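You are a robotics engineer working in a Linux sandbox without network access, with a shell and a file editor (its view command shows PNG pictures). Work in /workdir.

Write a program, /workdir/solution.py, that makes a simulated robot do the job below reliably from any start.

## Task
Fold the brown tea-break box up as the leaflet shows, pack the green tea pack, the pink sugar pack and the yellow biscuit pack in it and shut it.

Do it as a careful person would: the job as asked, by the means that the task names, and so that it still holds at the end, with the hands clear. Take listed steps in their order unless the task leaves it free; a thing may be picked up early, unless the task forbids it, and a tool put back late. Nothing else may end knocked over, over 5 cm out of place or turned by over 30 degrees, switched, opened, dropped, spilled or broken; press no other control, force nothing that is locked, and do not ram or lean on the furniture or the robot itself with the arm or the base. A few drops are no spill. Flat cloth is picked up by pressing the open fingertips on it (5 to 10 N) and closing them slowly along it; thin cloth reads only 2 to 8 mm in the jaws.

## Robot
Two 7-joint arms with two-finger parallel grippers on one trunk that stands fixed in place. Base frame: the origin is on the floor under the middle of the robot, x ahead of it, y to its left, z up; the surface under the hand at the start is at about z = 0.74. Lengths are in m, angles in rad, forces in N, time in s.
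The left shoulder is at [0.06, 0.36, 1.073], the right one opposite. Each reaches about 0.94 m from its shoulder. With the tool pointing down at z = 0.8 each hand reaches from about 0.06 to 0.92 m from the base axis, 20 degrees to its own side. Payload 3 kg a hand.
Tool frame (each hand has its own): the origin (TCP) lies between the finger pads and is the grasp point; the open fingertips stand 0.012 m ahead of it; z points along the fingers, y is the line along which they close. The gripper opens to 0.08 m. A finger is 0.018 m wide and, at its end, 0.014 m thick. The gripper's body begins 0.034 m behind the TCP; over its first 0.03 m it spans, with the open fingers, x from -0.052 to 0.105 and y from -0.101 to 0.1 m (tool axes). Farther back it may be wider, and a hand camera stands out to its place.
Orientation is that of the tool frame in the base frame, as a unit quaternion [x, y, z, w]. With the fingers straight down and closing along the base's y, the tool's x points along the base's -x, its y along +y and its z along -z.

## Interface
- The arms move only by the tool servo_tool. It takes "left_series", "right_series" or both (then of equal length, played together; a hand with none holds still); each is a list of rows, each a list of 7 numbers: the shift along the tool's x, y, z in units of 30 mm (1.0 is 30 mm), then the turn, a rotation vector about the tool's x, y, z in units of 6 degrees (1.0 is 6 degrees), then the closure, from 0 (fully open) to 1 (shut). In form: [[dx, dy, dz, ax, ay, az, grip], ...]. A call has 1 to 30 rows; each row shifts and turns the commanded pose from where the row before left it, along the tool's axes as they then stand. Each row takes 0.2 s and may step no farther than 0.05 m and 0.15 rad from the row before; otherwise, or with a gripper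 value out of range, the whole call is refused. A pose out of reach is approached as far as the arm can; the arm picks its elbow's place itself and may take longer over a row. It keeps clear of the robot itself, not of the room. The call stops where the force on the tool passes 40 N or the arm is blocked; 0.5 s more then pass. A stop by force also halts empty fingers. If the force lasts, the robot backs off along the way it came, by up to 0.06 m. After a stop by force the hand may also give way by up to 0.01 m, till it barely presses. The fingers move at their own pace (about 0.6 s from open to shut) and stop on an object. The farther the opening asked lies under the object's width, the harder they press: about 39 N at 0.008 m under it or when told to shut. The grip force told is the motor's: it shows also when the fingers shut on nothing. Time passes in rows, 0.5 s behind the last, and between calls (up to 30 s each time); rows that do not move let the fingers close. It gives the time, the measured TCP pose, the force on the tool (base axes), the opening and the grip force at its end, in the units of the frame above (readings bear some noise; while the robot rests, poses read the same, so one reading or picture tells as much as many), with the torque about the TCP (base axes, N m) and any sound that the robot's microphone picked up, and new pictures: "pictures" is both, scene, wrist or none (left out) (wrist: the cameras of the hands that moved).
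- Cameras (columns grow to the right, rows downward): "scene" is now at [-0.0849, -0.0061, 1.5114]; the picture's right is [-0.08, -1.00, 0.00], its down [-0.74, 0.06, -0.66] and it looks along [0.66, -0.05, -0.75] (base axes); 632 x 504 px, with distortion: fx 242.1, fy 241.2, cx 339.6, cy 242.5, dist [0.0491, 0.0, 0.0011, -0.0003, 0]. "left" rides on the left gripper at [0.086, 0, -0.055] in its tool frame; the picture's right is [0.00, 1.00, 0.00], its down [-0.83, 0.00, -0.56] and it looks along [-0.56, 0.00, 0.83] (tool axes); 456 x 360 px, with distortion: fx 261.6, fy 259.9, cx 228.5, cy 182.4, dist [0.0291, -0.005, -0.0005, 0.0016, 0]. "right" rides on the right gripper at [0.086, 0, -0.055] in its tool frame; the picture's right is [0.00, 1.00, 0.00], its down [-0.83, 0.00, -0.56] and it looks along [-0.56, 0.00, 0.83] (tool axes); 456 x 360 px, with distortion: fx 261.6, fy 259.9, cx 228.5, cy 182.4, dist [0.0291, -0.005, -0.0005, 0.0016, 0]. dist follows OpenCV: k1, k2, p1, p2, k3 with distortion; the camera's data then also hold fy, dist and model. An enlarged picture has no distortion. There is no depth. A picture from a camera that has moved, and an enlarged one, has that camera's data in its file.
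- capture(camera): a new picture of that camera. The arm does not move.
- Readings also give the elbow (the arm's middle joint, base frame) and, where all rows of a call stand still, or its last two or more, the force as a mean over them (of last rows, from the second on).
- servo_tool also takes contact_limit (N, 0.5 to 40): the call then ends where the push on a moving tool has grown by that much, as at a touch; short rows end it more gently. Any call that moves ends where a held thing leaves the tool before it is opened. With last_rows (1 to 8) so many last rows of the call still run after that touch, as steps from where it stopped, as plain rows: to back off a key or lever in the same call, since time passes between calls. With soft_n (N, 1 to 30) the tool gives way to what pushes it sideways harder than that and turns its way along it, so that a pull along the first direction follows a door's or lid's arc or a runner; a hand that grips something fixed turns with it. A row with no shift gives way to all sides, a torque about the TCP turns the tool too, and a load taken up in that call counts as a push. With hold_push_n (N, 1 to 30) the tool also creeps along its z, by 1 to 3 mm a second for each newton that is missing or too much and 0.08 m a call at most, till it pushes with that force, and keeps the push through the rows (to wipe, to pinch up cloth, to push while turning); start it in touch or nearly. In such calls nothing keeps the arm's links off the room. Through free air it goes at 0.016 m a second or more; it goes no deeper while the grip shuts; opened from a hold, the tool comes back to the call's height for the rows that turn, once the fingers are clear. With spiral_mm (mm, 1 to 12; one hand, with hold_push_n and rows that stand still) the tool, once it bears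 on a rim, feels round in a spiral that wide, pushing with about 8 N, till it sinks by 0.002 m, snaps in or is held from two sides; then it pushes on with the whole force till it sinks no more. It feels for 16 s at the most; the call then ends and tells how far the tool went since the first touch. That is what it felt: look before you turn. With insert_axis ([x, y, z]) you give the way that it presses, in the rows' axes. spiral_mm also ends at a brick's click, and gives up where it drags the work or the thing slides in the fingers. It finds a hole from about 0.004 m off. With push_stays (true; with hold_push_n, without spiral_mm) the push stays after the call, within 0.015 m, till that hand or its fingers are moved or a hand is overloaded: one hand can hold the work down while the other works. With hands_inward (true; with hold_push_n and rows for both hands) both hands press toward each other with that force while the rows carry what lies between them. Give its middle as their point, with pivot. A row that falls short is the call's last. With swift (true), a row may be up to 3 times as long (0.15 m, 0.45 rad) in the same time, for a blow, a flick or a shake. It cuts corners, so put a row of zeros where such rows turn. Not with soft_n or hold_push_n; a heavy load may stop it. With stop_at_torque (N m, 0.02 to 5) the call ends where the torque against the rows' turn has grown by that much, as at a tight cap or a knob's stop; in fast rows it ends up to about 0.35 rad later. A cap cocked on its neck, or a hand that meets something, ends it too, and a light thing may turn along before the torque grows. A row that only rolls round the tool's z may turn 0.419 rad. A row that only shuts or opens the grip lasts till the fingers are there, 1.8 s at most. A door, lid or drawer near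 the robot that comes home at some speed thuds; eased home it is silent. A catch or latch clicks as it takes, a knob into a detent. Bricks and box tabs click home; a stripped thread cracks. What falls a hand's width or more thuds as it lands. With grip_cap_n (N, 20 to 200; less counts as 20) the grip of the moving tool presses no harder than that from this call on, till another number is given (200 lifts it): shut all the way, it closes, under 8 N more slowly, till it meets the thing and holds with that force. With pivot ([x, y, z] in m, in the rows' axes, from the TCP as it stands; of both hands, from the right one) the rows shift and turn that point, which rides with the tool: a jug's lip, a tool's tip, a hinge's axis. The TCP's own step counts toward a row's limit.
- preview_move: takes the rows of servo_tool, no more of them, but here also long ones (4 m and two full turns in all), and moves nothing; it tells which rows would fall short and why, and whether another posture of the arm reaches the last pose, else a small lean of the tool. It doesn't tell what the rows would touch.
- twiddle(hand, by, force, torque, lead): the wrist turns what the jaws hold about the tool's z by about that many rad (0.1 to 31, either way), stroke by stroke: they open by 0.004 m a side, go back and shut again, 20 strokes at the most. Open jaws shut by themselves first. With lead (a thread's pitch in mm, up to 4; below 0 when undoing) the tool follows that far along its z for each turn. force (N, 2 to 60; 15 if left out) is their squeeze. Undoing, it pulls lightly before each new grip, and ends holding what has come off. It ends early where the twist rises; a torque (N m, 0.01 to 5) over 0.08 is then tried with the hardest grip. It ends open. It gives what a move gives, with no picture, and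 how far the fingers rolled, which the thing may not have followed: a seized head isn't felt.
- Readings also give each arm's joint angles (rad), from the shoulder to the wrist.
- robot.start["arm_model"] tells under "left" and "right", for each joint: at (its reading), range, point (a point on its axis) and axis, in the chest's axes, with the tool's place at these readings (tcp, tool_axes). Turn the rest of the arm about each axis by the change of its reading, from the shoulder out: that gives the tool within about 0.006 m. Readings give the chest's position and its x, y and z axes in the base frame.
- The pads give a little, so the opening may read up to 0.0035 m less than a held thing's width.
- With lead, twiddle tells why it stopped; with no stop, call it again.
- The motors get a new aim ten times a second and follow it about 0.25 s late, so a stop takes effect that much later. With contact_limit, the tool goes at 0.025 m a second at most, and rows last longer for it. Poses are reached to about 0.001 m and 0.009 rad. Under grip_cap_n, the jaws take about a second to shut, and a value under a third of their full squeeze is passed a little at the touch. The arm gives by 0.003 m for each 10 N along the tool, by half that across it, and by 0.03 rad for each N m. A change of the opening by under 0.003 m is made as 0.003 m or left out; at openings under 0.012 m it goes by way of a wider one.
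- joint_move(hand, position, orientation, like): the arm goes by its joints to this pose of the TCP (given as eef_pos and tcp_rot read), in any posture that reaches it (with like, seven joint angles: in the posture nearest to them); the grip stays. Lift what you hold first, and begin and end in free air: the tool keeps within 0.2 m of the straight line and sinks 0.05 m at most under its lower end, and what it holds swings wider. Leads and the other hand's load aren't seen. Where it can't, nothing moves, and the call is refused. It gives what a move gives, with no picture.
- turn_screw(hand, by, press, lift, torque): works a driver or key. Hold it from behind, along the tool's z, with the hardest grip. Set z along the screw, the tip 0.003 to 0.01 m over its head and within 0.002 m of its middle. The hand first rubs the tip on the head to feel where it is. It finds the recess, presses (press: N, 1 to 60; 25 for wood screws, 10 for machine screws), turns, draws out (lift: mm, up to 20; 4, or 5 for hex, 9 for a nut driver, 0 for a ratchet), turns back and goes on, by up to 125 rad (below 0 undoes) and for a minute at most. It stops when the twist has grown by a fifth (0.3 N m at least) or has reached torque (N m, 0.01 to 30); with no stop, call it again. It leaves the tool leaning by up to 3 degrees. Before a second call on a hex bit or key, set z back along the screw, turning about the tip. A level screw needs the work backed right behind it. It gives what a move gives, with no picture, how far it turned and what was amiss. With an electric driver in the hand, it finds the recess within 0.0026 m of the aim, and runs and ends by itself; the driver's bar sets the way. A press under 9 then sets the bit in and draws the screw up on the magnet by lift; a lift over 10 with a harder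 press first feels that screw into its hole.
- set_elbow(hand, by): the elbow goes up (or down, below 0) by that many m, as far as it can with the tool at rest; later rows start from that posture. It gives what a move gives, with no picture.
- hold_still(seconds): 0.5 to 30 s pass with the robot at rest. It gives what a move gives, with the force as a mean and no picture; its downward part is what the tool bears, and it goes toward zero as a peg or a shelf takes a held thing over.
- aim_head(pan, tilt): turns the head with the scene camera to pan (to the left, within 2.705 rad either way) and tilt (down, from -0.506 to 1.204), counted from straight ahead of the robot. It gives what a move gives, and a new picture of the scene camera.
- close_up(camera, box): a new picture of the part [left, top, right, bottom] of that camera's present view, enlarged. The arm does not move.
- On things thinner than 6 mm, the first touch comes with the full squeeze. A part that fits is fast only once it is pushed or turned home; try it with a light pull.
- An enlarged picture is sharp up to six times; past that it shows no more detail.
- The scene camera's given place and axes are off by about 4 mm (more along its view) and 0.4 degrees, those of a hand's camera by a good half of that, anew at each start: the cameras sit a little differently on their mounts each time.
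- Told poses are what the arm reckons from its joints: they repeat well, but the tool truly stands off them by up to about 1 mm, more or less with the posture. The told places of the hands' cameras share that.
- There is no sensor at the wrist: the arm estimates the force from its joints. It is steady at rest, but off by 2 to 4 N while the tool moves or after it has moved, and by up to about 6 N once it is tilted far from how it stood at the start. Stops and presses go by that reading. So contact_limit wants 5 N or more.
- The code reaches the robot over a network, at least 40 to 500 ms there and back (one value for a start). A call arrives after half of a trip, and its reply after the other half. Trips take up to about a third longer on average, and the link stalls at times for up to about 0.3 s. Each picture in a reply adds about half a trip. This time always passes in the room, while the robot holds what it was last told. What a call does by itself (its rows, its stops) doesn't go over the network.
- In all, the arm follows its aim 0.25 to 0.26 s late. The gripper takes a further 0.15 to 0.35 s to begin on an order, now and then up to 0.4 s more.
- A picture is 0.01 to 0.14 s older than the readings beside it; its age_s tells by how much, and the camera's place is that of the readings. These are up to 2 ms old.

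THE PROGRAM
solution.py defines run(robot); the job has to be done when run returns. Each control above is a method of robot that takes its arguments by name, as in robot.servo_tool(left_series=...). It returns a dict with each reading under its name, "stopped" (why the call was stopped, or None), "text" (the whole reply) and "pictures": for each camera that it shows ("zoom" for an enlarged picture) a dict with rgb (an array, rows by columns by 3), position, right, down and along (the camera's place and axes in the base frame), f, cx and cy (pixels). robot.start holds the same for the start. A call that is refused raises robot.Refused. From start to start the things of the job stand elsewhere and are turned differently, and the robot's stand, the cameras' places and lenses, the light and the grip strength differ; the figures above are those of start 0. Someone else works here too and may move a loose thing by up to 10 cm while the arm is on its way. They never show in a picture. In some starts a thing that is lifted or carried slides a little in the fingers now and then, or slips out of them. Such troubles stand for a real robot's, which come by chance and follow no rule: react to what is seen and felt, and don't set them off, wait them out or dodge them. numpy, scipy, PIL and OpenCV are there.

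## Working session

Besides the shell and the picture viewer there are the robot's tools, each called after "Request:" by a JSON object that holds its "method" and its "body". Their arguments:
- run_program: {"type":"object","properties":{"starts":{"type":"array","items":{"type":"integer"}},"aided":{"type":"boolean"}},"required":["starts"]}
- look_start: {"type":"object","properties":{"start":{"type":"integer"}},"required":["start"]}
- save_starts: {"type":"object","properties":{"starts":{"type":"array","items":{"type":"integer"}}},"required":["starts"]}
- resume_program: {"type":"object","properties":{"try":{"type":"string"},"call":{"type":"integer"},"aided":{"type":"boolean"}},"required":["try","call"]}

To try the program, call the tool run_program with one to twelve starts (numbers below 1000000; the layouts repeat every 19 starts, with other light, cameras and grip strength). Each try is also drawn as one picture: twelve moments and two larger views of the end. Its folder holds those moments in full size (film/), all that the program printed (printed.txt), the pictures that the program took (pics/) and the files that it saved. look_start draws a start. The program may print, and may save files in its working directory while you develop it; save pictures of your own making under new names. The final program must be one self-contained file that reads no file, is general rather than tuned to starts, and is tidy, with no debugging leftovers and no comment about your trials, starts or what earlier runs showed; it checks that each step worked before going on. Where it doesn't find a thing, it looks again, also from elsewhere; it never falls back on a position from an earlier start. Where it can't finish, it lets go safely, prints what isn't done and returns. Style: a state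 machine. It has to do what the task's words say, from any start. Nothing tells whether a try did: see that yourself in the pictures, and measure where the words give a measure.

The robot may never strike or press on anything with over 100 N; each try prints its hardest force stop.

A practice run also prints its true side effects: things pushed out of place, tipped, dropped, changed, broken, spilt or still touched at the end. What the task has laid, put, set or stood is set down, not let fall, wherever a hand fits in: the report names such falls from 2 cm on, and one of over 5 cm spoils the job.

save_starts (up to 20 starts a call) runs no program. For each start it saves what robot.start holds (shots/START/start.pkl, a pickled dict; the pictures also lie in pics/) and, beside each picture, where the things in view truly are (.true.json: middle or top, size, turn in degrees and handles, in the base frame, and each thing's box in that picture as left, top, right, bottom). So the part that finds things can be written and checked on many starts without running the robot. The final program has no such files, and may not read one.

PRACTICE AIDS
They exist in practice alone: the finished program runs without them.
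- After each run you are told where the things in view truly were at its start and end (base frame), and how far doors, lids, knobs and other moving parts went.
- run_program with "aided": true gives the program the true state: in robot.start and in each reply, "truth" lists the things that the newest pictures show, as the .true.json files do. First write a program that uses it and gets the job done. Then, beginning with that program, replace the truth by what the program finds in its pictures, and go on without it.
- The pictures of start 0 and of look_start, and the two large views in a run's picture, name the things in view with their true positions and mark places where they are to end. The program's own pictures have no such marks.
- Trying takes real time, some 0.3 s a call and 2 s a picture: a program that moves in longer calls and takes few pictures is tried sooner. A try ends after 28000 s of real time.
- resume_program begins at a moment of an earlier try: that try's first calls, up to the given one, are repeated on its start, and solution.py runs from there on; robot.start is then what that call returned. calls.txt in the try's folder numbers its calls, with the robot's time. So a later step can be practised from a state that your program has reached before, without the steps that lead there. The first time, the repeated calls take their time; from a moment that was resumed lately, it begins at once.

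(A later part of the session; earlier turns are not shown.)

View /tmp/m.png

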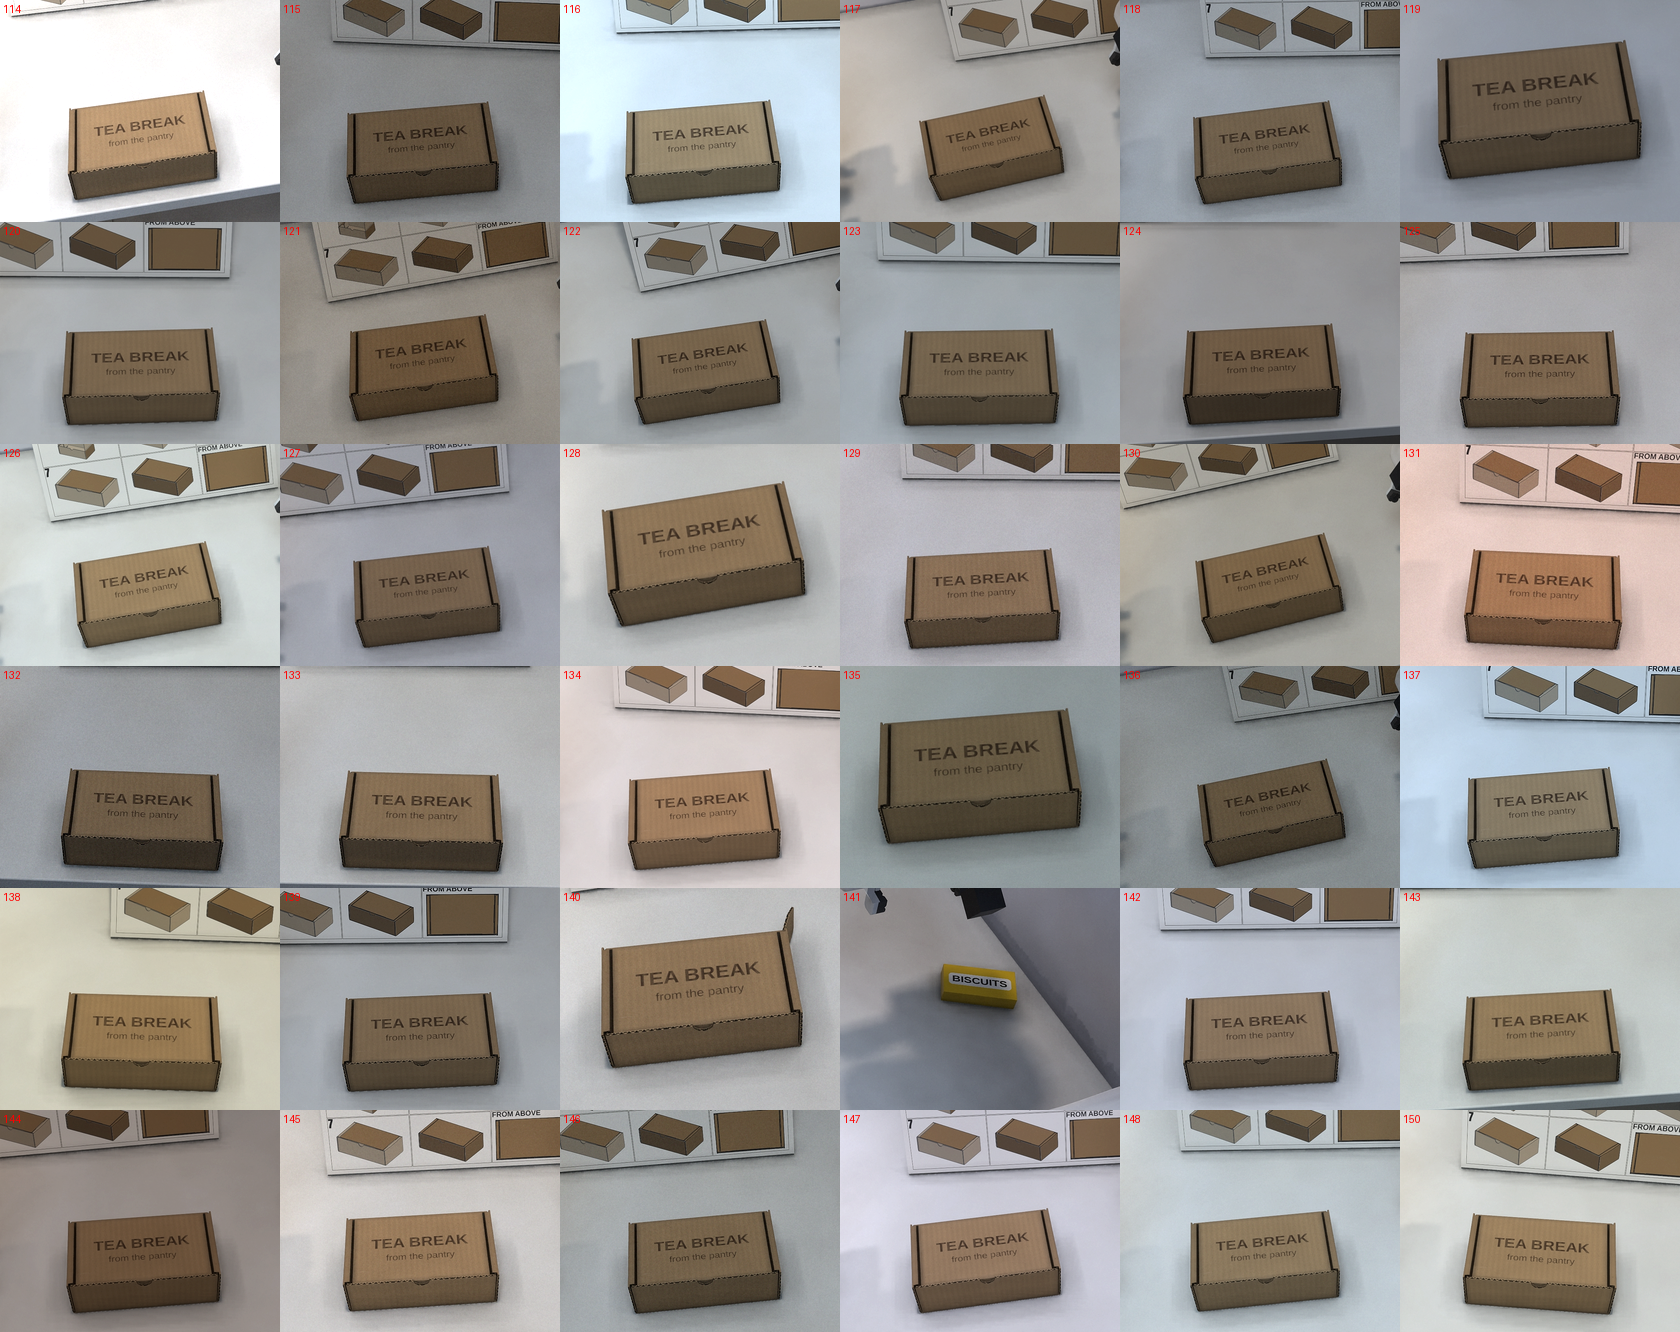

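```bash
cd /workdir && ls && cat cfg.py | head -30 && wc -l parts/*.py
```

```text
__pycache__
build.py
cams.pkl
cfg.py
dev.py
devtail.py
earsim.py
ed.py
ends.py
fstat.py
ikfit.py
kin.py
last.sh
lay.py
leaf.py
lib.py
mm.py
model.py
mont.py
over.py
packs_in.py
parts
pics
reach.py
runs
shots
solution.py
start0
steps.py
sum.sh
t.py
t2.py
t3.py
tops.py
versions
viz.py
x
RETRY=4
FROM=[]
STATE='/workdir/runs/105_start141/state_0301_PACK.pkl'
lab='''
self.barred=self.barred|(Room.YS<Room.YS[self.barred[100].argmin()]+5)
def truth(name):
    self.eyes.around(self.packs[name].origin,180); return fm(spy.truth[name])
def put(name,x,y,yaw,gx,gy):
    side=self.pick(name,9); spot=Place(x,y,yaw,self.table)
    self.carry(pack_grip(side,spot,CARRY_Z,gentle_gap(name)),speed=150); self.set_down(); self.packs[name]=spot
    arms.go(side,arms.aim[side].raised(100)); self.park(side)
    shift=vec(gx-x,gy-y,0); way=unit(shift)
    along=(pack_points(name,spot)-spot.origin)@way
    rot=tool_axes(leaning(-way,5),-way); start=Pose(spot.origin+way*(along.min()-17)+8*EZ-rot@vec(0,0,12),rot,24)
    arms.arrive({side:[start.raised(230),start]}); arms.go(side,start.moved(shift+8*way),speed=40); arms.go(side,start,start.raised(230)); self.park(side)
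    self.packs[name]=Place(gx,gy,yaw,self.table); log('set up',truth(name))
def free(name):
    try: side,place=self.draw_out(name); log('freed',truth(name),f't={spy.t:.0f}')
    except Trouble as e: log('TROUBLE',e); self.let_go()
for name,*args in [('yellow',480,-480,0,480,-600),('yellow',560,-290,0,560,-170),('yellow',650,-250,90,740,-250),('yellow',390,-460,90,390,-578),('green',680,215,0,680,130),('green',620,210,0,620,298)]:
    try: put(name,*args)
    except Trouble as e: log('setup TROUBLE',e); self.let_go()
    free(name)
'''
  222 parts/a_base.py
  311 parts/b_sight.py
  220 parts/c_arms.py
  283 parts/d_poses.py
  840 parts/e_job.py
 1876 total
```

```bash
cd /workdir && cat parts/e_job.py
```

```text
# ------------------------------------------------------------------------------------ the job

class State(Enum):
    SURVEY = "find the blank and the packs"
    CLEAR_TABLE = "make room for folding"
    FRONT_WALL = "fold the front wall up"
    PLACE_BLANK = "turn the blank square"
    BACK_WALL = "fold the back wall up"
    EARS = "fold the four ears in"
    SIDE_WALLS = "roll the side walls over the ears till they click"
    PACK = "lay the three packs in the box"
    WINGS = "fold the lid's wings and tuck flap"
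    SHUT = "shut the lid"
    DONE = "done"


class Moved(Trouble):
    """A thing is no longer where it was seen."""


class Slipped(Trouble):
    """A thing slid in the fingers or out of them."""


MOUNT_SPREAD = {"scene": (4, 4, 6, 0.4, 0.4, 0.4), "left": (2.4,) * 3 + (0.24,) * 3,
                "right": (2.4,) * 3 + (0.24,) * 3}
# How each pack goes in, side by side: X on the way down and at the release, the hand's tilt toward X,
# and the fingertips' height at the pick and at the release.  The second one pushes the first home.
Slot = namedtuple("Slot", "down_x final_x tilt pick_z final_z")
SLOTS = {"pink": Slot(-42, -49, 12, 6, 17), "yellow": Slot(8, -14, 0, 9, 23), "green": Slot(45.5, 45.5, -7, 9, 28.5)}
CARRY_Z = 38
# A carried pack: the hand, how the pack sat in it at first, and the way back to where it lay.
Load = namedtuple("Load", "side name seat way_back")
# The angles of a side flap's outer wall, top and inner wall, from flat to locked.
ROLL_STAGES = [(0, 0, 0), (15, 0, 0), (30, 0, 0), (45, 10, 10), (50, 30, 35), (50, 50, 65), (65, 55, 70), (90, 81, 98)]
WING_IN = 80.5  # the least angle at which a wing slides in past its wall
# The room that the box and the hands need behind the base's middle, with the lid upright and lying flat.
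ROOM_UPRIGHT, ROOM_FLAT = 215, 338


def any_of(crease, angles):
    """The choices for a crease that may stand at any of the angles."""
    return [{crease: angle} for angle in angles]


def flap_at(side, angles):
    return {part(side, name): angle for name, angle in zip(("outer", "top", "inner"), angles)}


def lying(back=18):
    """The choices for a blank of which nothing but the front and the back wall may be up."""
    return any_of("base", range(0, 19, 3)), any_of("back", range(0, back + 1, 3)), any_of("front", range(0, 90, 8))


class Job:
    """What is known about the things, and one method for each state, which gives the next state."""

    def __init__(self, robot):
        self.arms = Arms(robot)
        self.eyes = Eyes(self.arms)
        self.shape, self.packs = None, {}
        self.surround, self.barred, self.far_limit = None, None, None
        self.grip, self.held_at, self.pins, self.load = None, None, set(), None
        self.locked, self.half_done = set(), []

    @property
    def box(self):
        return place_of(self.shape)

    @property
    def table(self):
        return self.shape["z"] if self.shape else TABLE_HEIGHT

    def work_place(self, y=0.0, room=ROOM_UPRIGHT):
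        """A place square to the robot that leaves this much room behind the base's middle."""
        return Place(min(530, self.far_limit - room), y, -90, self.table)

    def flat_place(self):
        return self.work_place(room=ROOM_FLAT)

    # ---- looking

    def box_views(self, hands=(), margin=35):
        points = np.concatenate(panel_outlines(self.shape))
        shifts = margin * vec((1, 1, 0), (1, -1, 0), (-1, 1, 0), (-1, -1, 0))
        scene = self.eyes.close_up((points[:, None] + shifts).reshape(-1, 3))
        return [scene] + [self.eyes.from_hand(side) for side in hands]

    def fit(self, views, shape, unsure):
        free = {crease for crease in FLAT if shape[crease]} - ({"front", "back"} if self.locked else set())
        free -= {part(side, name) for side in self.locked for name in ("outer", "top", "inner", *EAR_STROKES)}
        for choices in unsure:
            shape = search_folds(views, shape, choices)
            free |= set(choices[0])
        return fit_box(views, shape, dict(x=8, y=8, yaw=3, **{crease: 1 + 4 * (crease in free) for crease in FLAT}))

    def look(self, hands=(), unsure=()):
        """Measure the box anew.  unsure: lists of choices for creases that may stand anyhow."""
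        for lost in (False, True):
            views = self.box_views(hands, margin=130 if lost else 35)
            shape = search_box(views[0], self.shape, 120, 40) if lost else self.shape
            fit = self.fit(views, shape, [*self.half_done, *unsure])
            found, sought = sum(fit.support.values())
            if found > 0.6 * sought and max(fit.doubt["x"], fit.doubt["y"], 2 * fit.doubt["yaw"]) < 2:
                self.shape = fit.shape
                return views
        raise Trouble("the box is not seen clearly")

    def confirm_box(self, hands):
        """With the hands poised over the box, make sure that it has not been moved meanwhile."""
        before = self.box
        self.look(hands)
        if np.linalg.norm(self.box.origin - before.origin) > 5 or abs(wrap(self.box.yaw - before.yaw)) > 2:
            raise Moved("the box was moved")
        return self.box

    def locate(self, name):
        """Find a pack on the table: where it was, anywhere, and at last with the hands' cameras."""
        def views():
            if name in self.packs:
                yield self.eyes.around(self.packs[name].origin, 180)
            self.park()
            yield self.eyes.whole_table()
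            for x, roll in ((420, 0), (600, 0), (600, 120)):
                self.arms.move({side: [Pose(vec(x, -side * 300, self.table + 290),
                                            turn(EZ, side * roll) @ DOWN, OPEN)] for side in HAND})
                yield from map(self.eyes.from_hand, HAND)

        for view in views():
            if place := find_pack(view, name, self.table):
                self.packs[name] = place
                return place
        raise Trouble(f"the {name} pack is not found")

    # ---- holding and letting go

    def park(self, *sides):
        """Take the hands up and out of the way, outward first so that they pass clear of the box."""
        sides = [side for side in sides or HAND if not self.arms.in_posture(side, PARKED_JOINTS[side])]
        paths, middle = {}, self.shape["y"] if self.shape else 0
        for side in sides:
            aim = self.arms.aim[side]
            x, y, z = aim.pos
            outside = vec(max(x, 420), -side * max(-side * y, 220 - side * middle), max(z, self.table + 140))
            paths[side] = [upright(side, aim)._replace(pos=outside)]
        with suppress(Stopped):
            self.arms.move(paths)
        for side in sides:
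            home = partial(self.arms.take_posture, side, parked(side, self.table), PARKED_JOINTS[side])
            try:
                home()
            except Stopped:  # reaching forward draws the elbow in
                self.arms.go(side, Pose(vec(600, -side * 260, self.table + 270), DOWN, OPEN))
                home()

    def pin(self, side, pose_at, top, force):
        """Press with the fingertips on something whose top is at a height."""
        self.pins.add(side)
        self.arms.go(side, pose_at(top + 13))
        self.arms.go(side, pose_at(top + 3.5), speed=40)
        before = self.arms.force(side)[2]
        self.arms.go(side, pose_at(top).pushing(force), speed=12)
        share = (before - self.arms.force(side)[2]) / force[2]
        if share < 0.25:
            raise Trouble("the fingertips do not bear on anything")
        if share < 0.85:
            self.arms.go(side, pose_at(top).pushing(force * (1.95 - share)), speed=12)

    def unpin(self, side, height=70):
        aim = self.arms.aim[side].lasting(1)
        self.arms.go(side, aim.raised(12), speed=25)
        self.arms.go(side, aim.raised(height))
        self.pins.discard(side)

    def catch_edge(self, side, edge):
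        """Get a pad under the front edge of the pinned blank; gives the pad's angle, bite, lean and depth."""
        arms, base = self.arms, self.shape["base"] + self.shape["back"]
        ahead, height = sum(length * vec(cos(angle), sin(angle)) for length, angle in (
            (BASE_DEPTH, base), (FRONT_REACH - BASE_DEPTH, base + self.shape["front"])))
        if height > 10:
            angle, bite = heading(ahead, height), FRONT_REACH + 0.5 - np.hypot(ahead, height)
            lean = np.clip(height / 1.5, 8, 20)
            depth = min(height - 1.5 - 14 * sin(lean), 20)
            arms.go(side, edge(angle + 3, bite - 15, lean), edge(angle, bite - 11, lean, depth), speed=80)
            arms.go(side, edge(angle, bite, lean, depth), speed=30)
            return angle, bite, lean, depth

        def flat(angle, bite):
            return edge(angle, bite, *EDGE_WALK[0][1:])

        def push():
            """The pad's push along the card, less what the table's friction may add to it."""
            force = arms.force(side) - idle
            return force @ self.box.way(0, -cos(angle), sin(angle)) - 0.6 * max(force[2], 0) * (not angle)

        for _ in range(3):
            arms.go(side, flat(0, -6).raised(14))
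            arms.go(side, flat(0, -6).raised(4), speed=40)
            idle, angle = arms.force(side), 0
            with suppress(Stopped):
                arms.go(side, flat(0, -6).raised(-0.3), speed=6)
            for bite in np.arange(1.5, 8, 0.9):
                arms.go(side, flat(0, bite), speed=12)
                if push() > 7:
                    break
            arms.go(side, flat(-0.7, bite), speed=12)
            for angle, lean, depth, corner, rock in EDGE_WALK:
                arms.go(side, edge(angle, bite, lean, depth, corner, rock), speed=20, spin=20)
                bite += np.clip((8 - push()) / 4, -0.7, 1.5)
            if push() > 3:
                return angle, bite - 1, lean, depth
            arms.go(side, edge(angle, -10, lean), speed=60)
        raise Trouble("the front edge slips off the pad")

    def holding(self, angle=None, gap=0):
        return on_front_wall(self.held_at, self.grip, angle or self.shape["front"], gap)

    def take_front(self, grip):
        """Grip the front wall; closing, the jaws draw it upright and the crease slides under them."""
        def hand(gap):
            return on_front_wall(self.box, grip, self.shape["front"] + base, gap, base, hand=90)

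        side, base = grip.side, self.shape["base"]
        over = hand(50).backed(50)
        way = [aside(self.box, side, -115), over.moved(self.box.way(0, -56))] if self.locked else [over.raised(60)]
        self.arms.arrive({side: way + [over]})
        box = self.confirm_box([side])
        self.arms.go(side, hand(50), speed=80)
        self.grip, self.held_at = grip, box
        self.arms.go(side, hand(0).lasting(6))
        x, y, z = box.world((0, box.local(hand(0).pos)[1] + 59, 0))
        self.held_at = Place(x, y, box.yaw, z)
        self.shape.update(x=x, y=y, front=90, base=0, back=base + self.shape["back"])
        self.arms.go(side, self.holding().raised(3), speed=60)
        self.seat()

    def drag(self, places):
        """Slide the box over the table by its front wall, and set it down."""
        side = self.grip.side
        self.arms.go(side, *(on_front_wall(place, self.grip, 90).raised(1) for place in places),
                     speed=90, spin=22)
        self.held_at = place = places[-1]
        self.shape.update(x=place.origin[0], y=place.origin[1], yaw=wrap(place.yaw), front=90)
        self.seat()

    def seat(self):
        """Lower the gripped wall till the base bears on the table; that tells where it is gripped."""
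        side = self.grip.side
        touched = self.arms.gap(side) > 1.2 and self.arms.feel(side, self.holding().raised(-16), 6, speed=14)
        if not touched or self.arms.gap(side) > 7:
            raise Trouble("the front wall is not between the fingers")
        self.grip = self.grip._replace(reach=self.held_at.local(self.arms.pose(side).pos)[2] - CARD / 2)

    def release_front(self):
        side, box = self.grip.side, self.held_at
        self.arms.go(side, self.holding(), speed=30, loose=True)
        free = self.holding(gap=40).lasting(4)
        over = free.backed(50).lasting(1)
        way = [over.moved(box.way(0, -56)), aside(box, side, -115)] if self.locked else [over.raised(60)]
        self.grip = None
        self.arms.go(side, free, over, *way, loose=True)
        if not self.locked:
            self.shape["front"] = min(self.shape["front"], 72)

    def hold_box(self, side, y, x=68, lean=10):
        """With one hand, bring the box to the work place and hold it down there by its front wall."""
        if self.grip and self.grip.side == side:
            return
        if self.grip:
            self.release_front()
        self.park()
        self.look(unsure=[] if self.locked else [any_of("front", range(45, 95, 5))])
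        grip, goal = Grip(side, side * x, side, lean), self.work_place(y)
        self.take_front(grip)
        self.drag(drag_places(self.held_at, goal))
        self.shape["front"] = 90 if self.locked else 80
        self.arms.go(side, self.holding(), self.holding().pushing(-22 * EZ), speed=15)

    def roll_flap(self, side):
        """Tilt the box for a fingertip to get under a flap's end; swing the flap up and over the ears."""
        arms, box, wall = self.arms, self.box, 90 if self.locked else 80

        def finger(x, z):
            return inner_finger(box, side, (side * x, -30, z), 42, 14)

        def on_ear(y, z):
            return inner_finger(box, side, (side * 108, y, z), 0, 0, lean=25)

        if not self.locked:
            arms.go(side, on_ear(10, 90))
            arms.go(side, on_ear(20, 62), on_ear(18, 50), on_ear(20, 62), speed=35)
            arms.go(side, on_ear(10, 90), abreast(box, side))
        arms.arrive({side: [finger(244, 70), finger(244, 22)]})
        arms.move({side: [finger(244, 4)], -side: [self.holding(wall + 3).raised(22)]}, speed=50)
        idle, x = arms.force(side), 238.5
        while x > 233.5:
            x -= 1.3
            arms.go(side, finger(x, 4), speed=20)
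            if (arms.force(side) - idle) @ box.way(side, 0) > 3.8:
                break
        arms.move({side: [finger(x - 1, 4), finger(x - 2.5, 4)],
                   -side: [self.holding(wall + 2).raised(11), self.holding(wall).raised(4),
                           self.holding(wall).pushing(-15 * EZ).lasting(4)]}, speed=30)
        arms.go(side, finger(x - 6, 14), finger(x - 13, 30), finger(205, 56), finger(180, 82), finger(150, 98),
                finger(125, 104), speed=55)
        self.shape["front"] = 90
        arms.move({side: [finger(116, 105), finger(110, 106)],
                   -side: [self.holding((wall + 90) / 2), self.holding().pushing(-15 * EZ)]}, speed=50)
        arms.go(side, *(finger(102 + 38 * cos(a), 68 + 38 * sin(a)) for a in (90, 105, 120, 135)), speed=60)
        arms.go(side, *(over_wall(box, side, *point) for point in ((100, 90, 42), (86, 84, 42), (87, 76, 50))),
< truncated lines 313-540 >
... do not agree")
        self.shape = fit.shape
        self.packs = {name: find_pack(table, name, self.table) or self.locate(name) for name in PACKS}
        things = panel_outlines(self.shape) + [pack_corners(*pack) for pack in self.packs.items()]
        self.surround = surroundings(table, self.table, things)
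        self.barred = barred_places(table, self.table, self.surround, middle[0] + 100)
        behind = self.surround.taken[:, abs(Room.YS) < 140].any(axis=1) & (Room.XS > middle[0] + 100)
        self.far_limit = Room.XS[behind].min(initial=Room.XS[-1])
        return State.CLEAR_TABLE

    def clear_table(self):
        """Move aside the packs that lie where the blank or the fingers will pass."""
        places = drag_places(self.box, self.flat_place(), self.far_limit - 15, self.shape)
        places += [self.work_place(y, room) for y in (-50, 50) for room in (ROOM_UPRIGHT, ROOM_FLAT)]
        outlines = []
        for index, place in enumerate(places):
            upright = {"back": 90} if index >= len(places) - 4 else {}
            outlines += panel_outlines(dict(self.shape, x=place.origin[0], y=place.origin[1], yaw=place.yaw, **upright))
        outlines.append(self.work_place().world([(x, y, 0) for x in (-270, 270) for y in (-60, 0)]))
        passage = Room(outlines)
        for name, place in self.packs.items():
            if passage.clearance(pack_points(name, place)) > 8:
                continue
            others = Room([pack_corners(*pack) for pack in self.packs.items() if pack[0] != name])
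            if spot := parking_spot(name, place, passage, others, self.surround):
                side = self.pick(name, 6)
                self.carry(pack_grip(side, spot, CARRY_Z, gentle_gap(name)), speed=150)
                self.set_down()
                self.packs[name] = spot
                self.arms.go(side, self.arms.aim[side].raised(100))
                self.park(side)
        return State.FRONT_WALL

    def front_wall(self):
        """Raise the base by the front edge, grip the front wall and bring it down upright."""
        self.look(unsure=lying())
        if self.shape["front"] > 45:
            return State.PLACE_BLANK
        arms, box = self.arms, self.box
        ways = (way for way in lifting_options(box)[:8] if arms.can_follow(lifting_stages(box, *way)))
        grip, pin = next(ways, (None, None))
        if not grip:
            raise Trouble("the arms cannot both reach the blank")
        side = grip.side
        arms.arrive({hand: [pose] for hand, pose in lifting_stages(box, grip, pin)[0].items()})
        box = self.confirm_box(HAND)
        edge = partial(at_front_edge, box, grip)
        self.pin(-side, lambda z: on_back_wall(box, pin, z), CARD, box.way(0, -pin.lean / 8, -28))
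        angle, bite, lean, depth = self.catch_edge(side, edge)
        arms.go(side, *(edge(a, bite, b, depth) for a, b in np.linspace((angle, lean), (30, 22), 5)), speed=50)
        arms.go(side, edge(34, bite, 22, (depth + 25) / 2), edge(39, bite, 22, 25), speed=30)
        arms.go(side, *(edge(39, bite, 22, 25, gap=gap) for gap in range(72, -1, -8)),
                edge(39, bite + 3, 22, 25, gap=0).lasting(3))
        if arms.gap(side) < 1.2:
            raise Trouble("the front wall is not between the fingers")
        self.grip, self.held_at = grip._replace(reach=50), box
        arms.wait(4)
        self.unpin(-side)
        self.park(-side)
        arms.go(side, *(on_front_wall(box, self.grip, angle, base=base)
                        for base, angle in ((30, 72), (23, 80), (15, 88), (4, 90))), speed=80)
        self.shape.update(front=90, base=0, back=12)
        self.seat()
        arms.go(side, *map(self.holding, (100, 110, 120)), speed=80, spin=23)
        arms.wait(7)
        arms.go(side, *map(self.holding, (105, 90, 75)), speed=100)
        self.shape["front"] = 75
        self.release_front()
        self.park()
        self.shape.update(front=66, base=12, back=0)
        self.look(unsure=lying())
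        if self.shape["front"] < 45:
            raise Trouble("the front wall does not stay up")
        return State.PLACE_BLANK

    def place_blank(self):
        """Slide the blank square in front of the robot, with new grips where one will not do."""
        self.look(unsure=lying())
        box, goal = self.box, self.flat_place()
        roomy = self.far_limit - box.origin[0] > ROOM_FLAT - 8
        if roomy and abs(wrap(box.yaw - goal.yaw)) < 5 and np.linalg.norm(box.origin - goal.origin) < 30:
            return State.BACK_WALL
        places = drag_places(box, goal, self.far_limit - 15, self.shape)
        for grip, count in dragging_options(places):
            stages = [on_front_wall(box, grip, 90).raised(75)]
            stages += [on_front_wall(place, grip, 90) for place in [box] + places[:count][::-3][::-1]]
            if self.arms.can_follow([{grip.side: pose} for pose in stages]):
                self.take_front(grip)
                self.drag(places[1:count])
                self.release_front()
                self.park()
                return State.PLACE_BLANK
        raise Trouble("no hand can turn the blank")

    def back_wall(self):
        """Hold a flap down, swing the lid up and press the back wall far over the base.

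        The swing is slow, so that the crease yields before its spring can turn the blank.
        """
        self.look(unsure=lying(back=108))
        arms, box, start = self.arms, self.box, self.shape["base"] + self.shape["back"]
        if start > 85:
            return State.EARS
        start = start if start < 30 else min(start - 6, 65)
        arms.arrive({-1: [on_flap(box, -1, 70)], 1: [behind_lid(box, 1, start, -14).raised(110)]})
        box = self.confirm_box(HAND)
        self.pin(-1, lambda z: on_flap(box, -1, z), CARD, -30 * EZ)

        def lid(angle, bite=3):
            return behind_lid(box, 1, angle, bite, under=12 * (angle < 65))

        arms.go(1, lid(start, -14), speed=120)
        arms.go(1, lid(start), speed=30)
        arms.go(1, *map(lid, np.linspace(start, max(start, 40), 4)), speed=60)
        arms.go(1, *(lid(angle) for angle in range(50, 141, 10) if angle > start), speed=15)
        arms.go(1, on_back(box, 1, 140, 145, 118), on_back(box, 1, 140, 140), on_back(box, 1, 138, 55), speed=40)
        for angle in (146, 152, 158, 163, 167, 171, 175):
            arms.go(1, on_back(box, 1, angle, 55), speed=25)
            if arms.force(1)[2] > 24:
                break
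        arms.wait(12)
        arms.go(1, on_back(box, 1, 138, 55), on_back(box, 1, 135, 140), on_back(box, 1, 135, 145, 118), speed=60)
        arms.go(1, *map(lid, range(130, 69, -10)), speed=120)
        arms.go(1, lid(70).moved(box.way(45, 25)), upright(1, lid(70)).moved(box.way(130, 25)))
        self.unpin(-1, 110)
        self.park()
        self.shape.update({"left back ear": -35, "right back ear": -35, "right wing": 5}, base=0, back=97, lid=2)
        self.look(unsure=[any_of("back", range(10, 110, 4)), any_of("front", range(45, 80, 5))])
        if self.shape["back"] < 85:
            raise Trouble("the back wall does not stay up")
        return State.EARS

    def ears(self):
        """One hand holds the box; a finger of the other sweeps the ears of its side inward."""
        sides = [side for side in (1, -1) if min(self.shape[part(side, ear)] for ear in EAR_STROKES) < 70]
        if not sides:
            return State.SIDE_WALLS
        arms, side = self.arms, sides[0]
        self.hold_box(-side, 50 * side)
        self.look([-side])
        box = self.box
        if self.shape[part(side, "back ear")] < -8:
            arms.go(side, behind_ear(box, side, 108, 110, 215), behind_ear(box, side, 108, 45, 140))
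            arms.go(side, behind_ear(box, side, 106), behind_ear(box, side, 42), speed=80)
            arms.wait(4)
            arms.go(side, behind_ear(box, side, 65), behind_ear(box, side, 65, 45, 175), speed=100)
            arms.go(side, aside(box, side))
            self.shape[part(side, "back ear")] = 10
        arms.go(side, abreast(box, side))
        for ear, wall in (("front ear", self.shape["front"]), ("back ear", 90)):
            if self.shape[part(side, ear)] < 70:
                stroke = ear_stroke(box, side, ear, wall)
                arms.arrive({side: stroke[:1]})
                arms.go(side, *stroke[1:], speed=80, spin=29)
                arms.wait(5)
                arms.go(side, *stroke[-2:-6:-1], stroke[-5].moved(box.way(side * 50, -10, 50)), speed=150)
                self.shape[part(side, ear)] = 89
        self.shape["back"] = 87
        arms.go(side, abreast(box, side))
        self.look(HAND, unsure=[any_of(part(side, ear), range(-40, 101, 10)) for ear in EAR_STROKES])
        if min(self.shape[part(side, ear)] for ear in EAR_STROKES) < 70:
            raise Trouble(f"an ear at the {HAND[side]} does not stay in")
        return State.EARS

    def side_walls(self):
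        """Roll a side flap over the ears and lock it; with both done, bring the box to the middle."""
        sides = [side for side in (-1, 1) if side not in self.locked]
        if not sides:
            if self.grip:
                self.park(-self.grip.side)
                self.drag(drag_places(self.held_at, self.work_place()))
                self.release_front()
            return State.PACK
        arms, side = self.arms, sides[0]
        if self.half_done:
            self.look()
        outer, top, inner = (self.shape[crease] for crease in flap_at(side, ROLL_STAGES[0]))
        if outer < 80 or inner < 85:
            self.hold_box(-side, 50 * side)
            arms.go(side, abreast(self.box, side))
            self.look(HAND)
            self.half_done = [[flap_at(side, angles) for angles in ROLL_STAGES]]
            arms.sounds.clear()
            if top + inner < 60:
                self.roll_flap(side)
            else:
                self.right_flap(side, outer)
            self.lock_wall(side)
        self.half_done = []
        self.locked.add(side)
        self.shape.update(flap_at(side, ROLL_STAGES[-1]), **{part(side, ear): 90 for ear in EAR_STROKES}, back=89)
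        return State.SIDE_WALLS

    def pack(self):
        """Lay the packs side by side on the base, clear of the walls where the lid's flaps go."""
        self.park()
        view = self.look()[0]
        names = [name for name in SLOTS if not pack_in_box(view, name, self.box)]
        if not names:
            return State.WINGS
        arms, name = self.arms, names[0]
        slot, (length, width, _) = SLOTS[name], PACKS[name]
        side = self.pick(name, slot.pick_z)
        box = self.box

        def carrying(x, y, z, tilt=slot.tilt, gap=gentle_gap(name)):
            return box.pose((x, y - 8, z), leaning(EX, tilt), -EY, gap)

        lane, aim = carrying(side * 268, -15, CARRY_Z, 0), arms.aim[side]
        outside = vec(aim.pos[0], -side * max(-side * aim.pos[1], -side * lane.pos[1]), aim.pos[2])
        self.carry(aim._replace(pos=outside), aim._replace(pos=lane.pos), lane, speed=180)
        self.look([side])
        box = self.box
        self.carry(carrying(side * 240, -15, 100, 0), carrying(slot.down_x, 0, 100))
        forward, down, pitch = self.slip()
        if abs(forward) > 12 or abs(down) > 6 or abs(pitch) > 8:
            raise Slipped(f"the {name} pack slid in the fingers")
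        y, z = min(8, 56.5 - length / 2) + forward, slot.final_z + max(down, 0)
        arms.go(side, carrying(slot.down_x, forward, 85))
        if not arms.feel(side, carrying(slot.down_x, forward, z), 8):
            arms.feel(side, carrying(slot.final_x, y, z), 8)
        elif arms.pose(side).pos[2] > self.table + 65:
            raise Slipped(f"the {name} pack came down on the rim")
        free = arms.aim[side].opened(width + 5, 5)
        self.load = None
        del self.packs[name]
        arms.go(side, free, free.backed(70).lasting(1), carrying(0, -10, 100, 0, OPEN),
                carrying(side * 300, -40, 150, 0, OPEN), loose=True)
        return State.PACK

    def wings(self):
        """Fold each wing till it stands square enough to slide in past its wall."""
        sides = [side for side in (-1, 1) if self.shape[part(side, "wing")] < WING_IN - 1.5]
        if not sides:
            return State.SHUT
        side = sides[0]
        self.hold_box(-side, 0, *((68, 10) if self.shape[part(-side, "wing")] < 45 else (30, 3)))
        self.arms.go(side, aside(self.box, side))
        self.look(HAND)
        for gap in (18.5, 15.5, 12.5):
            self.pinch_wing(side, gap)
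            if self.shape["tuck"] < 12:
                self.crease_tuck(side)
            self.arms.go(side, aside(self.box, side))
            self.look(HAND, unsure=[any_of(part(side, "wing"), range(0, 101, 10))])
            if self.shape[part(side, "wing")] > WING_IN:
                return State.WINGS
        raise Trouble(f"the {HAND[side]} wing does not stay folded")

    def shut(self):
        """Bend the tuck flap under, carry the lid down so that the flap goes in, and press it shut."""
        if self.grip:
            self.release_front()
        self.park()
        if self.half_done:
            if self.inspect_lid():
                return State.DONE
            if self.shape["lid"] > 20:
                raise Trouble("the lid stands half shut")
            self.half_done = []
            return State.WINGS
        self.look()
        self.arms.arrive({-1: [on_rim(self.box, -1, 125, 150, -110), on_rim(self.box, -1, 95, y=-75)]})
        box = self.confirm_box([-1])
        self.pin(-1, lambda z: on_rim(box, -1, z), 63.5, -20 * EZ)
        self.half_done = [[dict(lid=lid, tuck=tuck) for lid in range(0, 92, 7) for tuck in (25, 60, 90)]]
        if self.shape["tuck"] < 55:
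            self.bend_tuck()
        self.lower_lid()
        self.park()
        if not self.inspect_lid():
            raise Trouble("the lid does not stay shut")
        return State.DONE

    def step(self, state):
        return getattr(self, state.name.lower())()


def let_go(job, robot):
    """Free the hands; a move that is stopped on the way is taken up again."""
    for _ in range(3):
        with suppress(Trouble, robot.Refused):
            return job.let_go()


def run(robot):
    job, state, visits, setbacks = Job(robot), State.SURVEY, Counter(), Counter()
    while state is not State.DONE and visits[state] < 20 and setbacks[state] <= 4:
        visits[state] += 1
        try:
            state = job.step(state)
        except (Trouble, robot.Refused, ValueError) as trouble:
            print(f"Trying to {state.value}: {trouble}.")
            setbacks[state] += 0.5 if isinstance(trouble, (Moved, Slipped)) else 1
            let_go(job, robot)
    if state is State.DONE:
        print("The box is folded, packed and shut.")
    else:
        let_go(job, robot)
        states = list(State)
        print("Not done:", "; ".join(left.value for left in states[states.index(state):-1]))
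```

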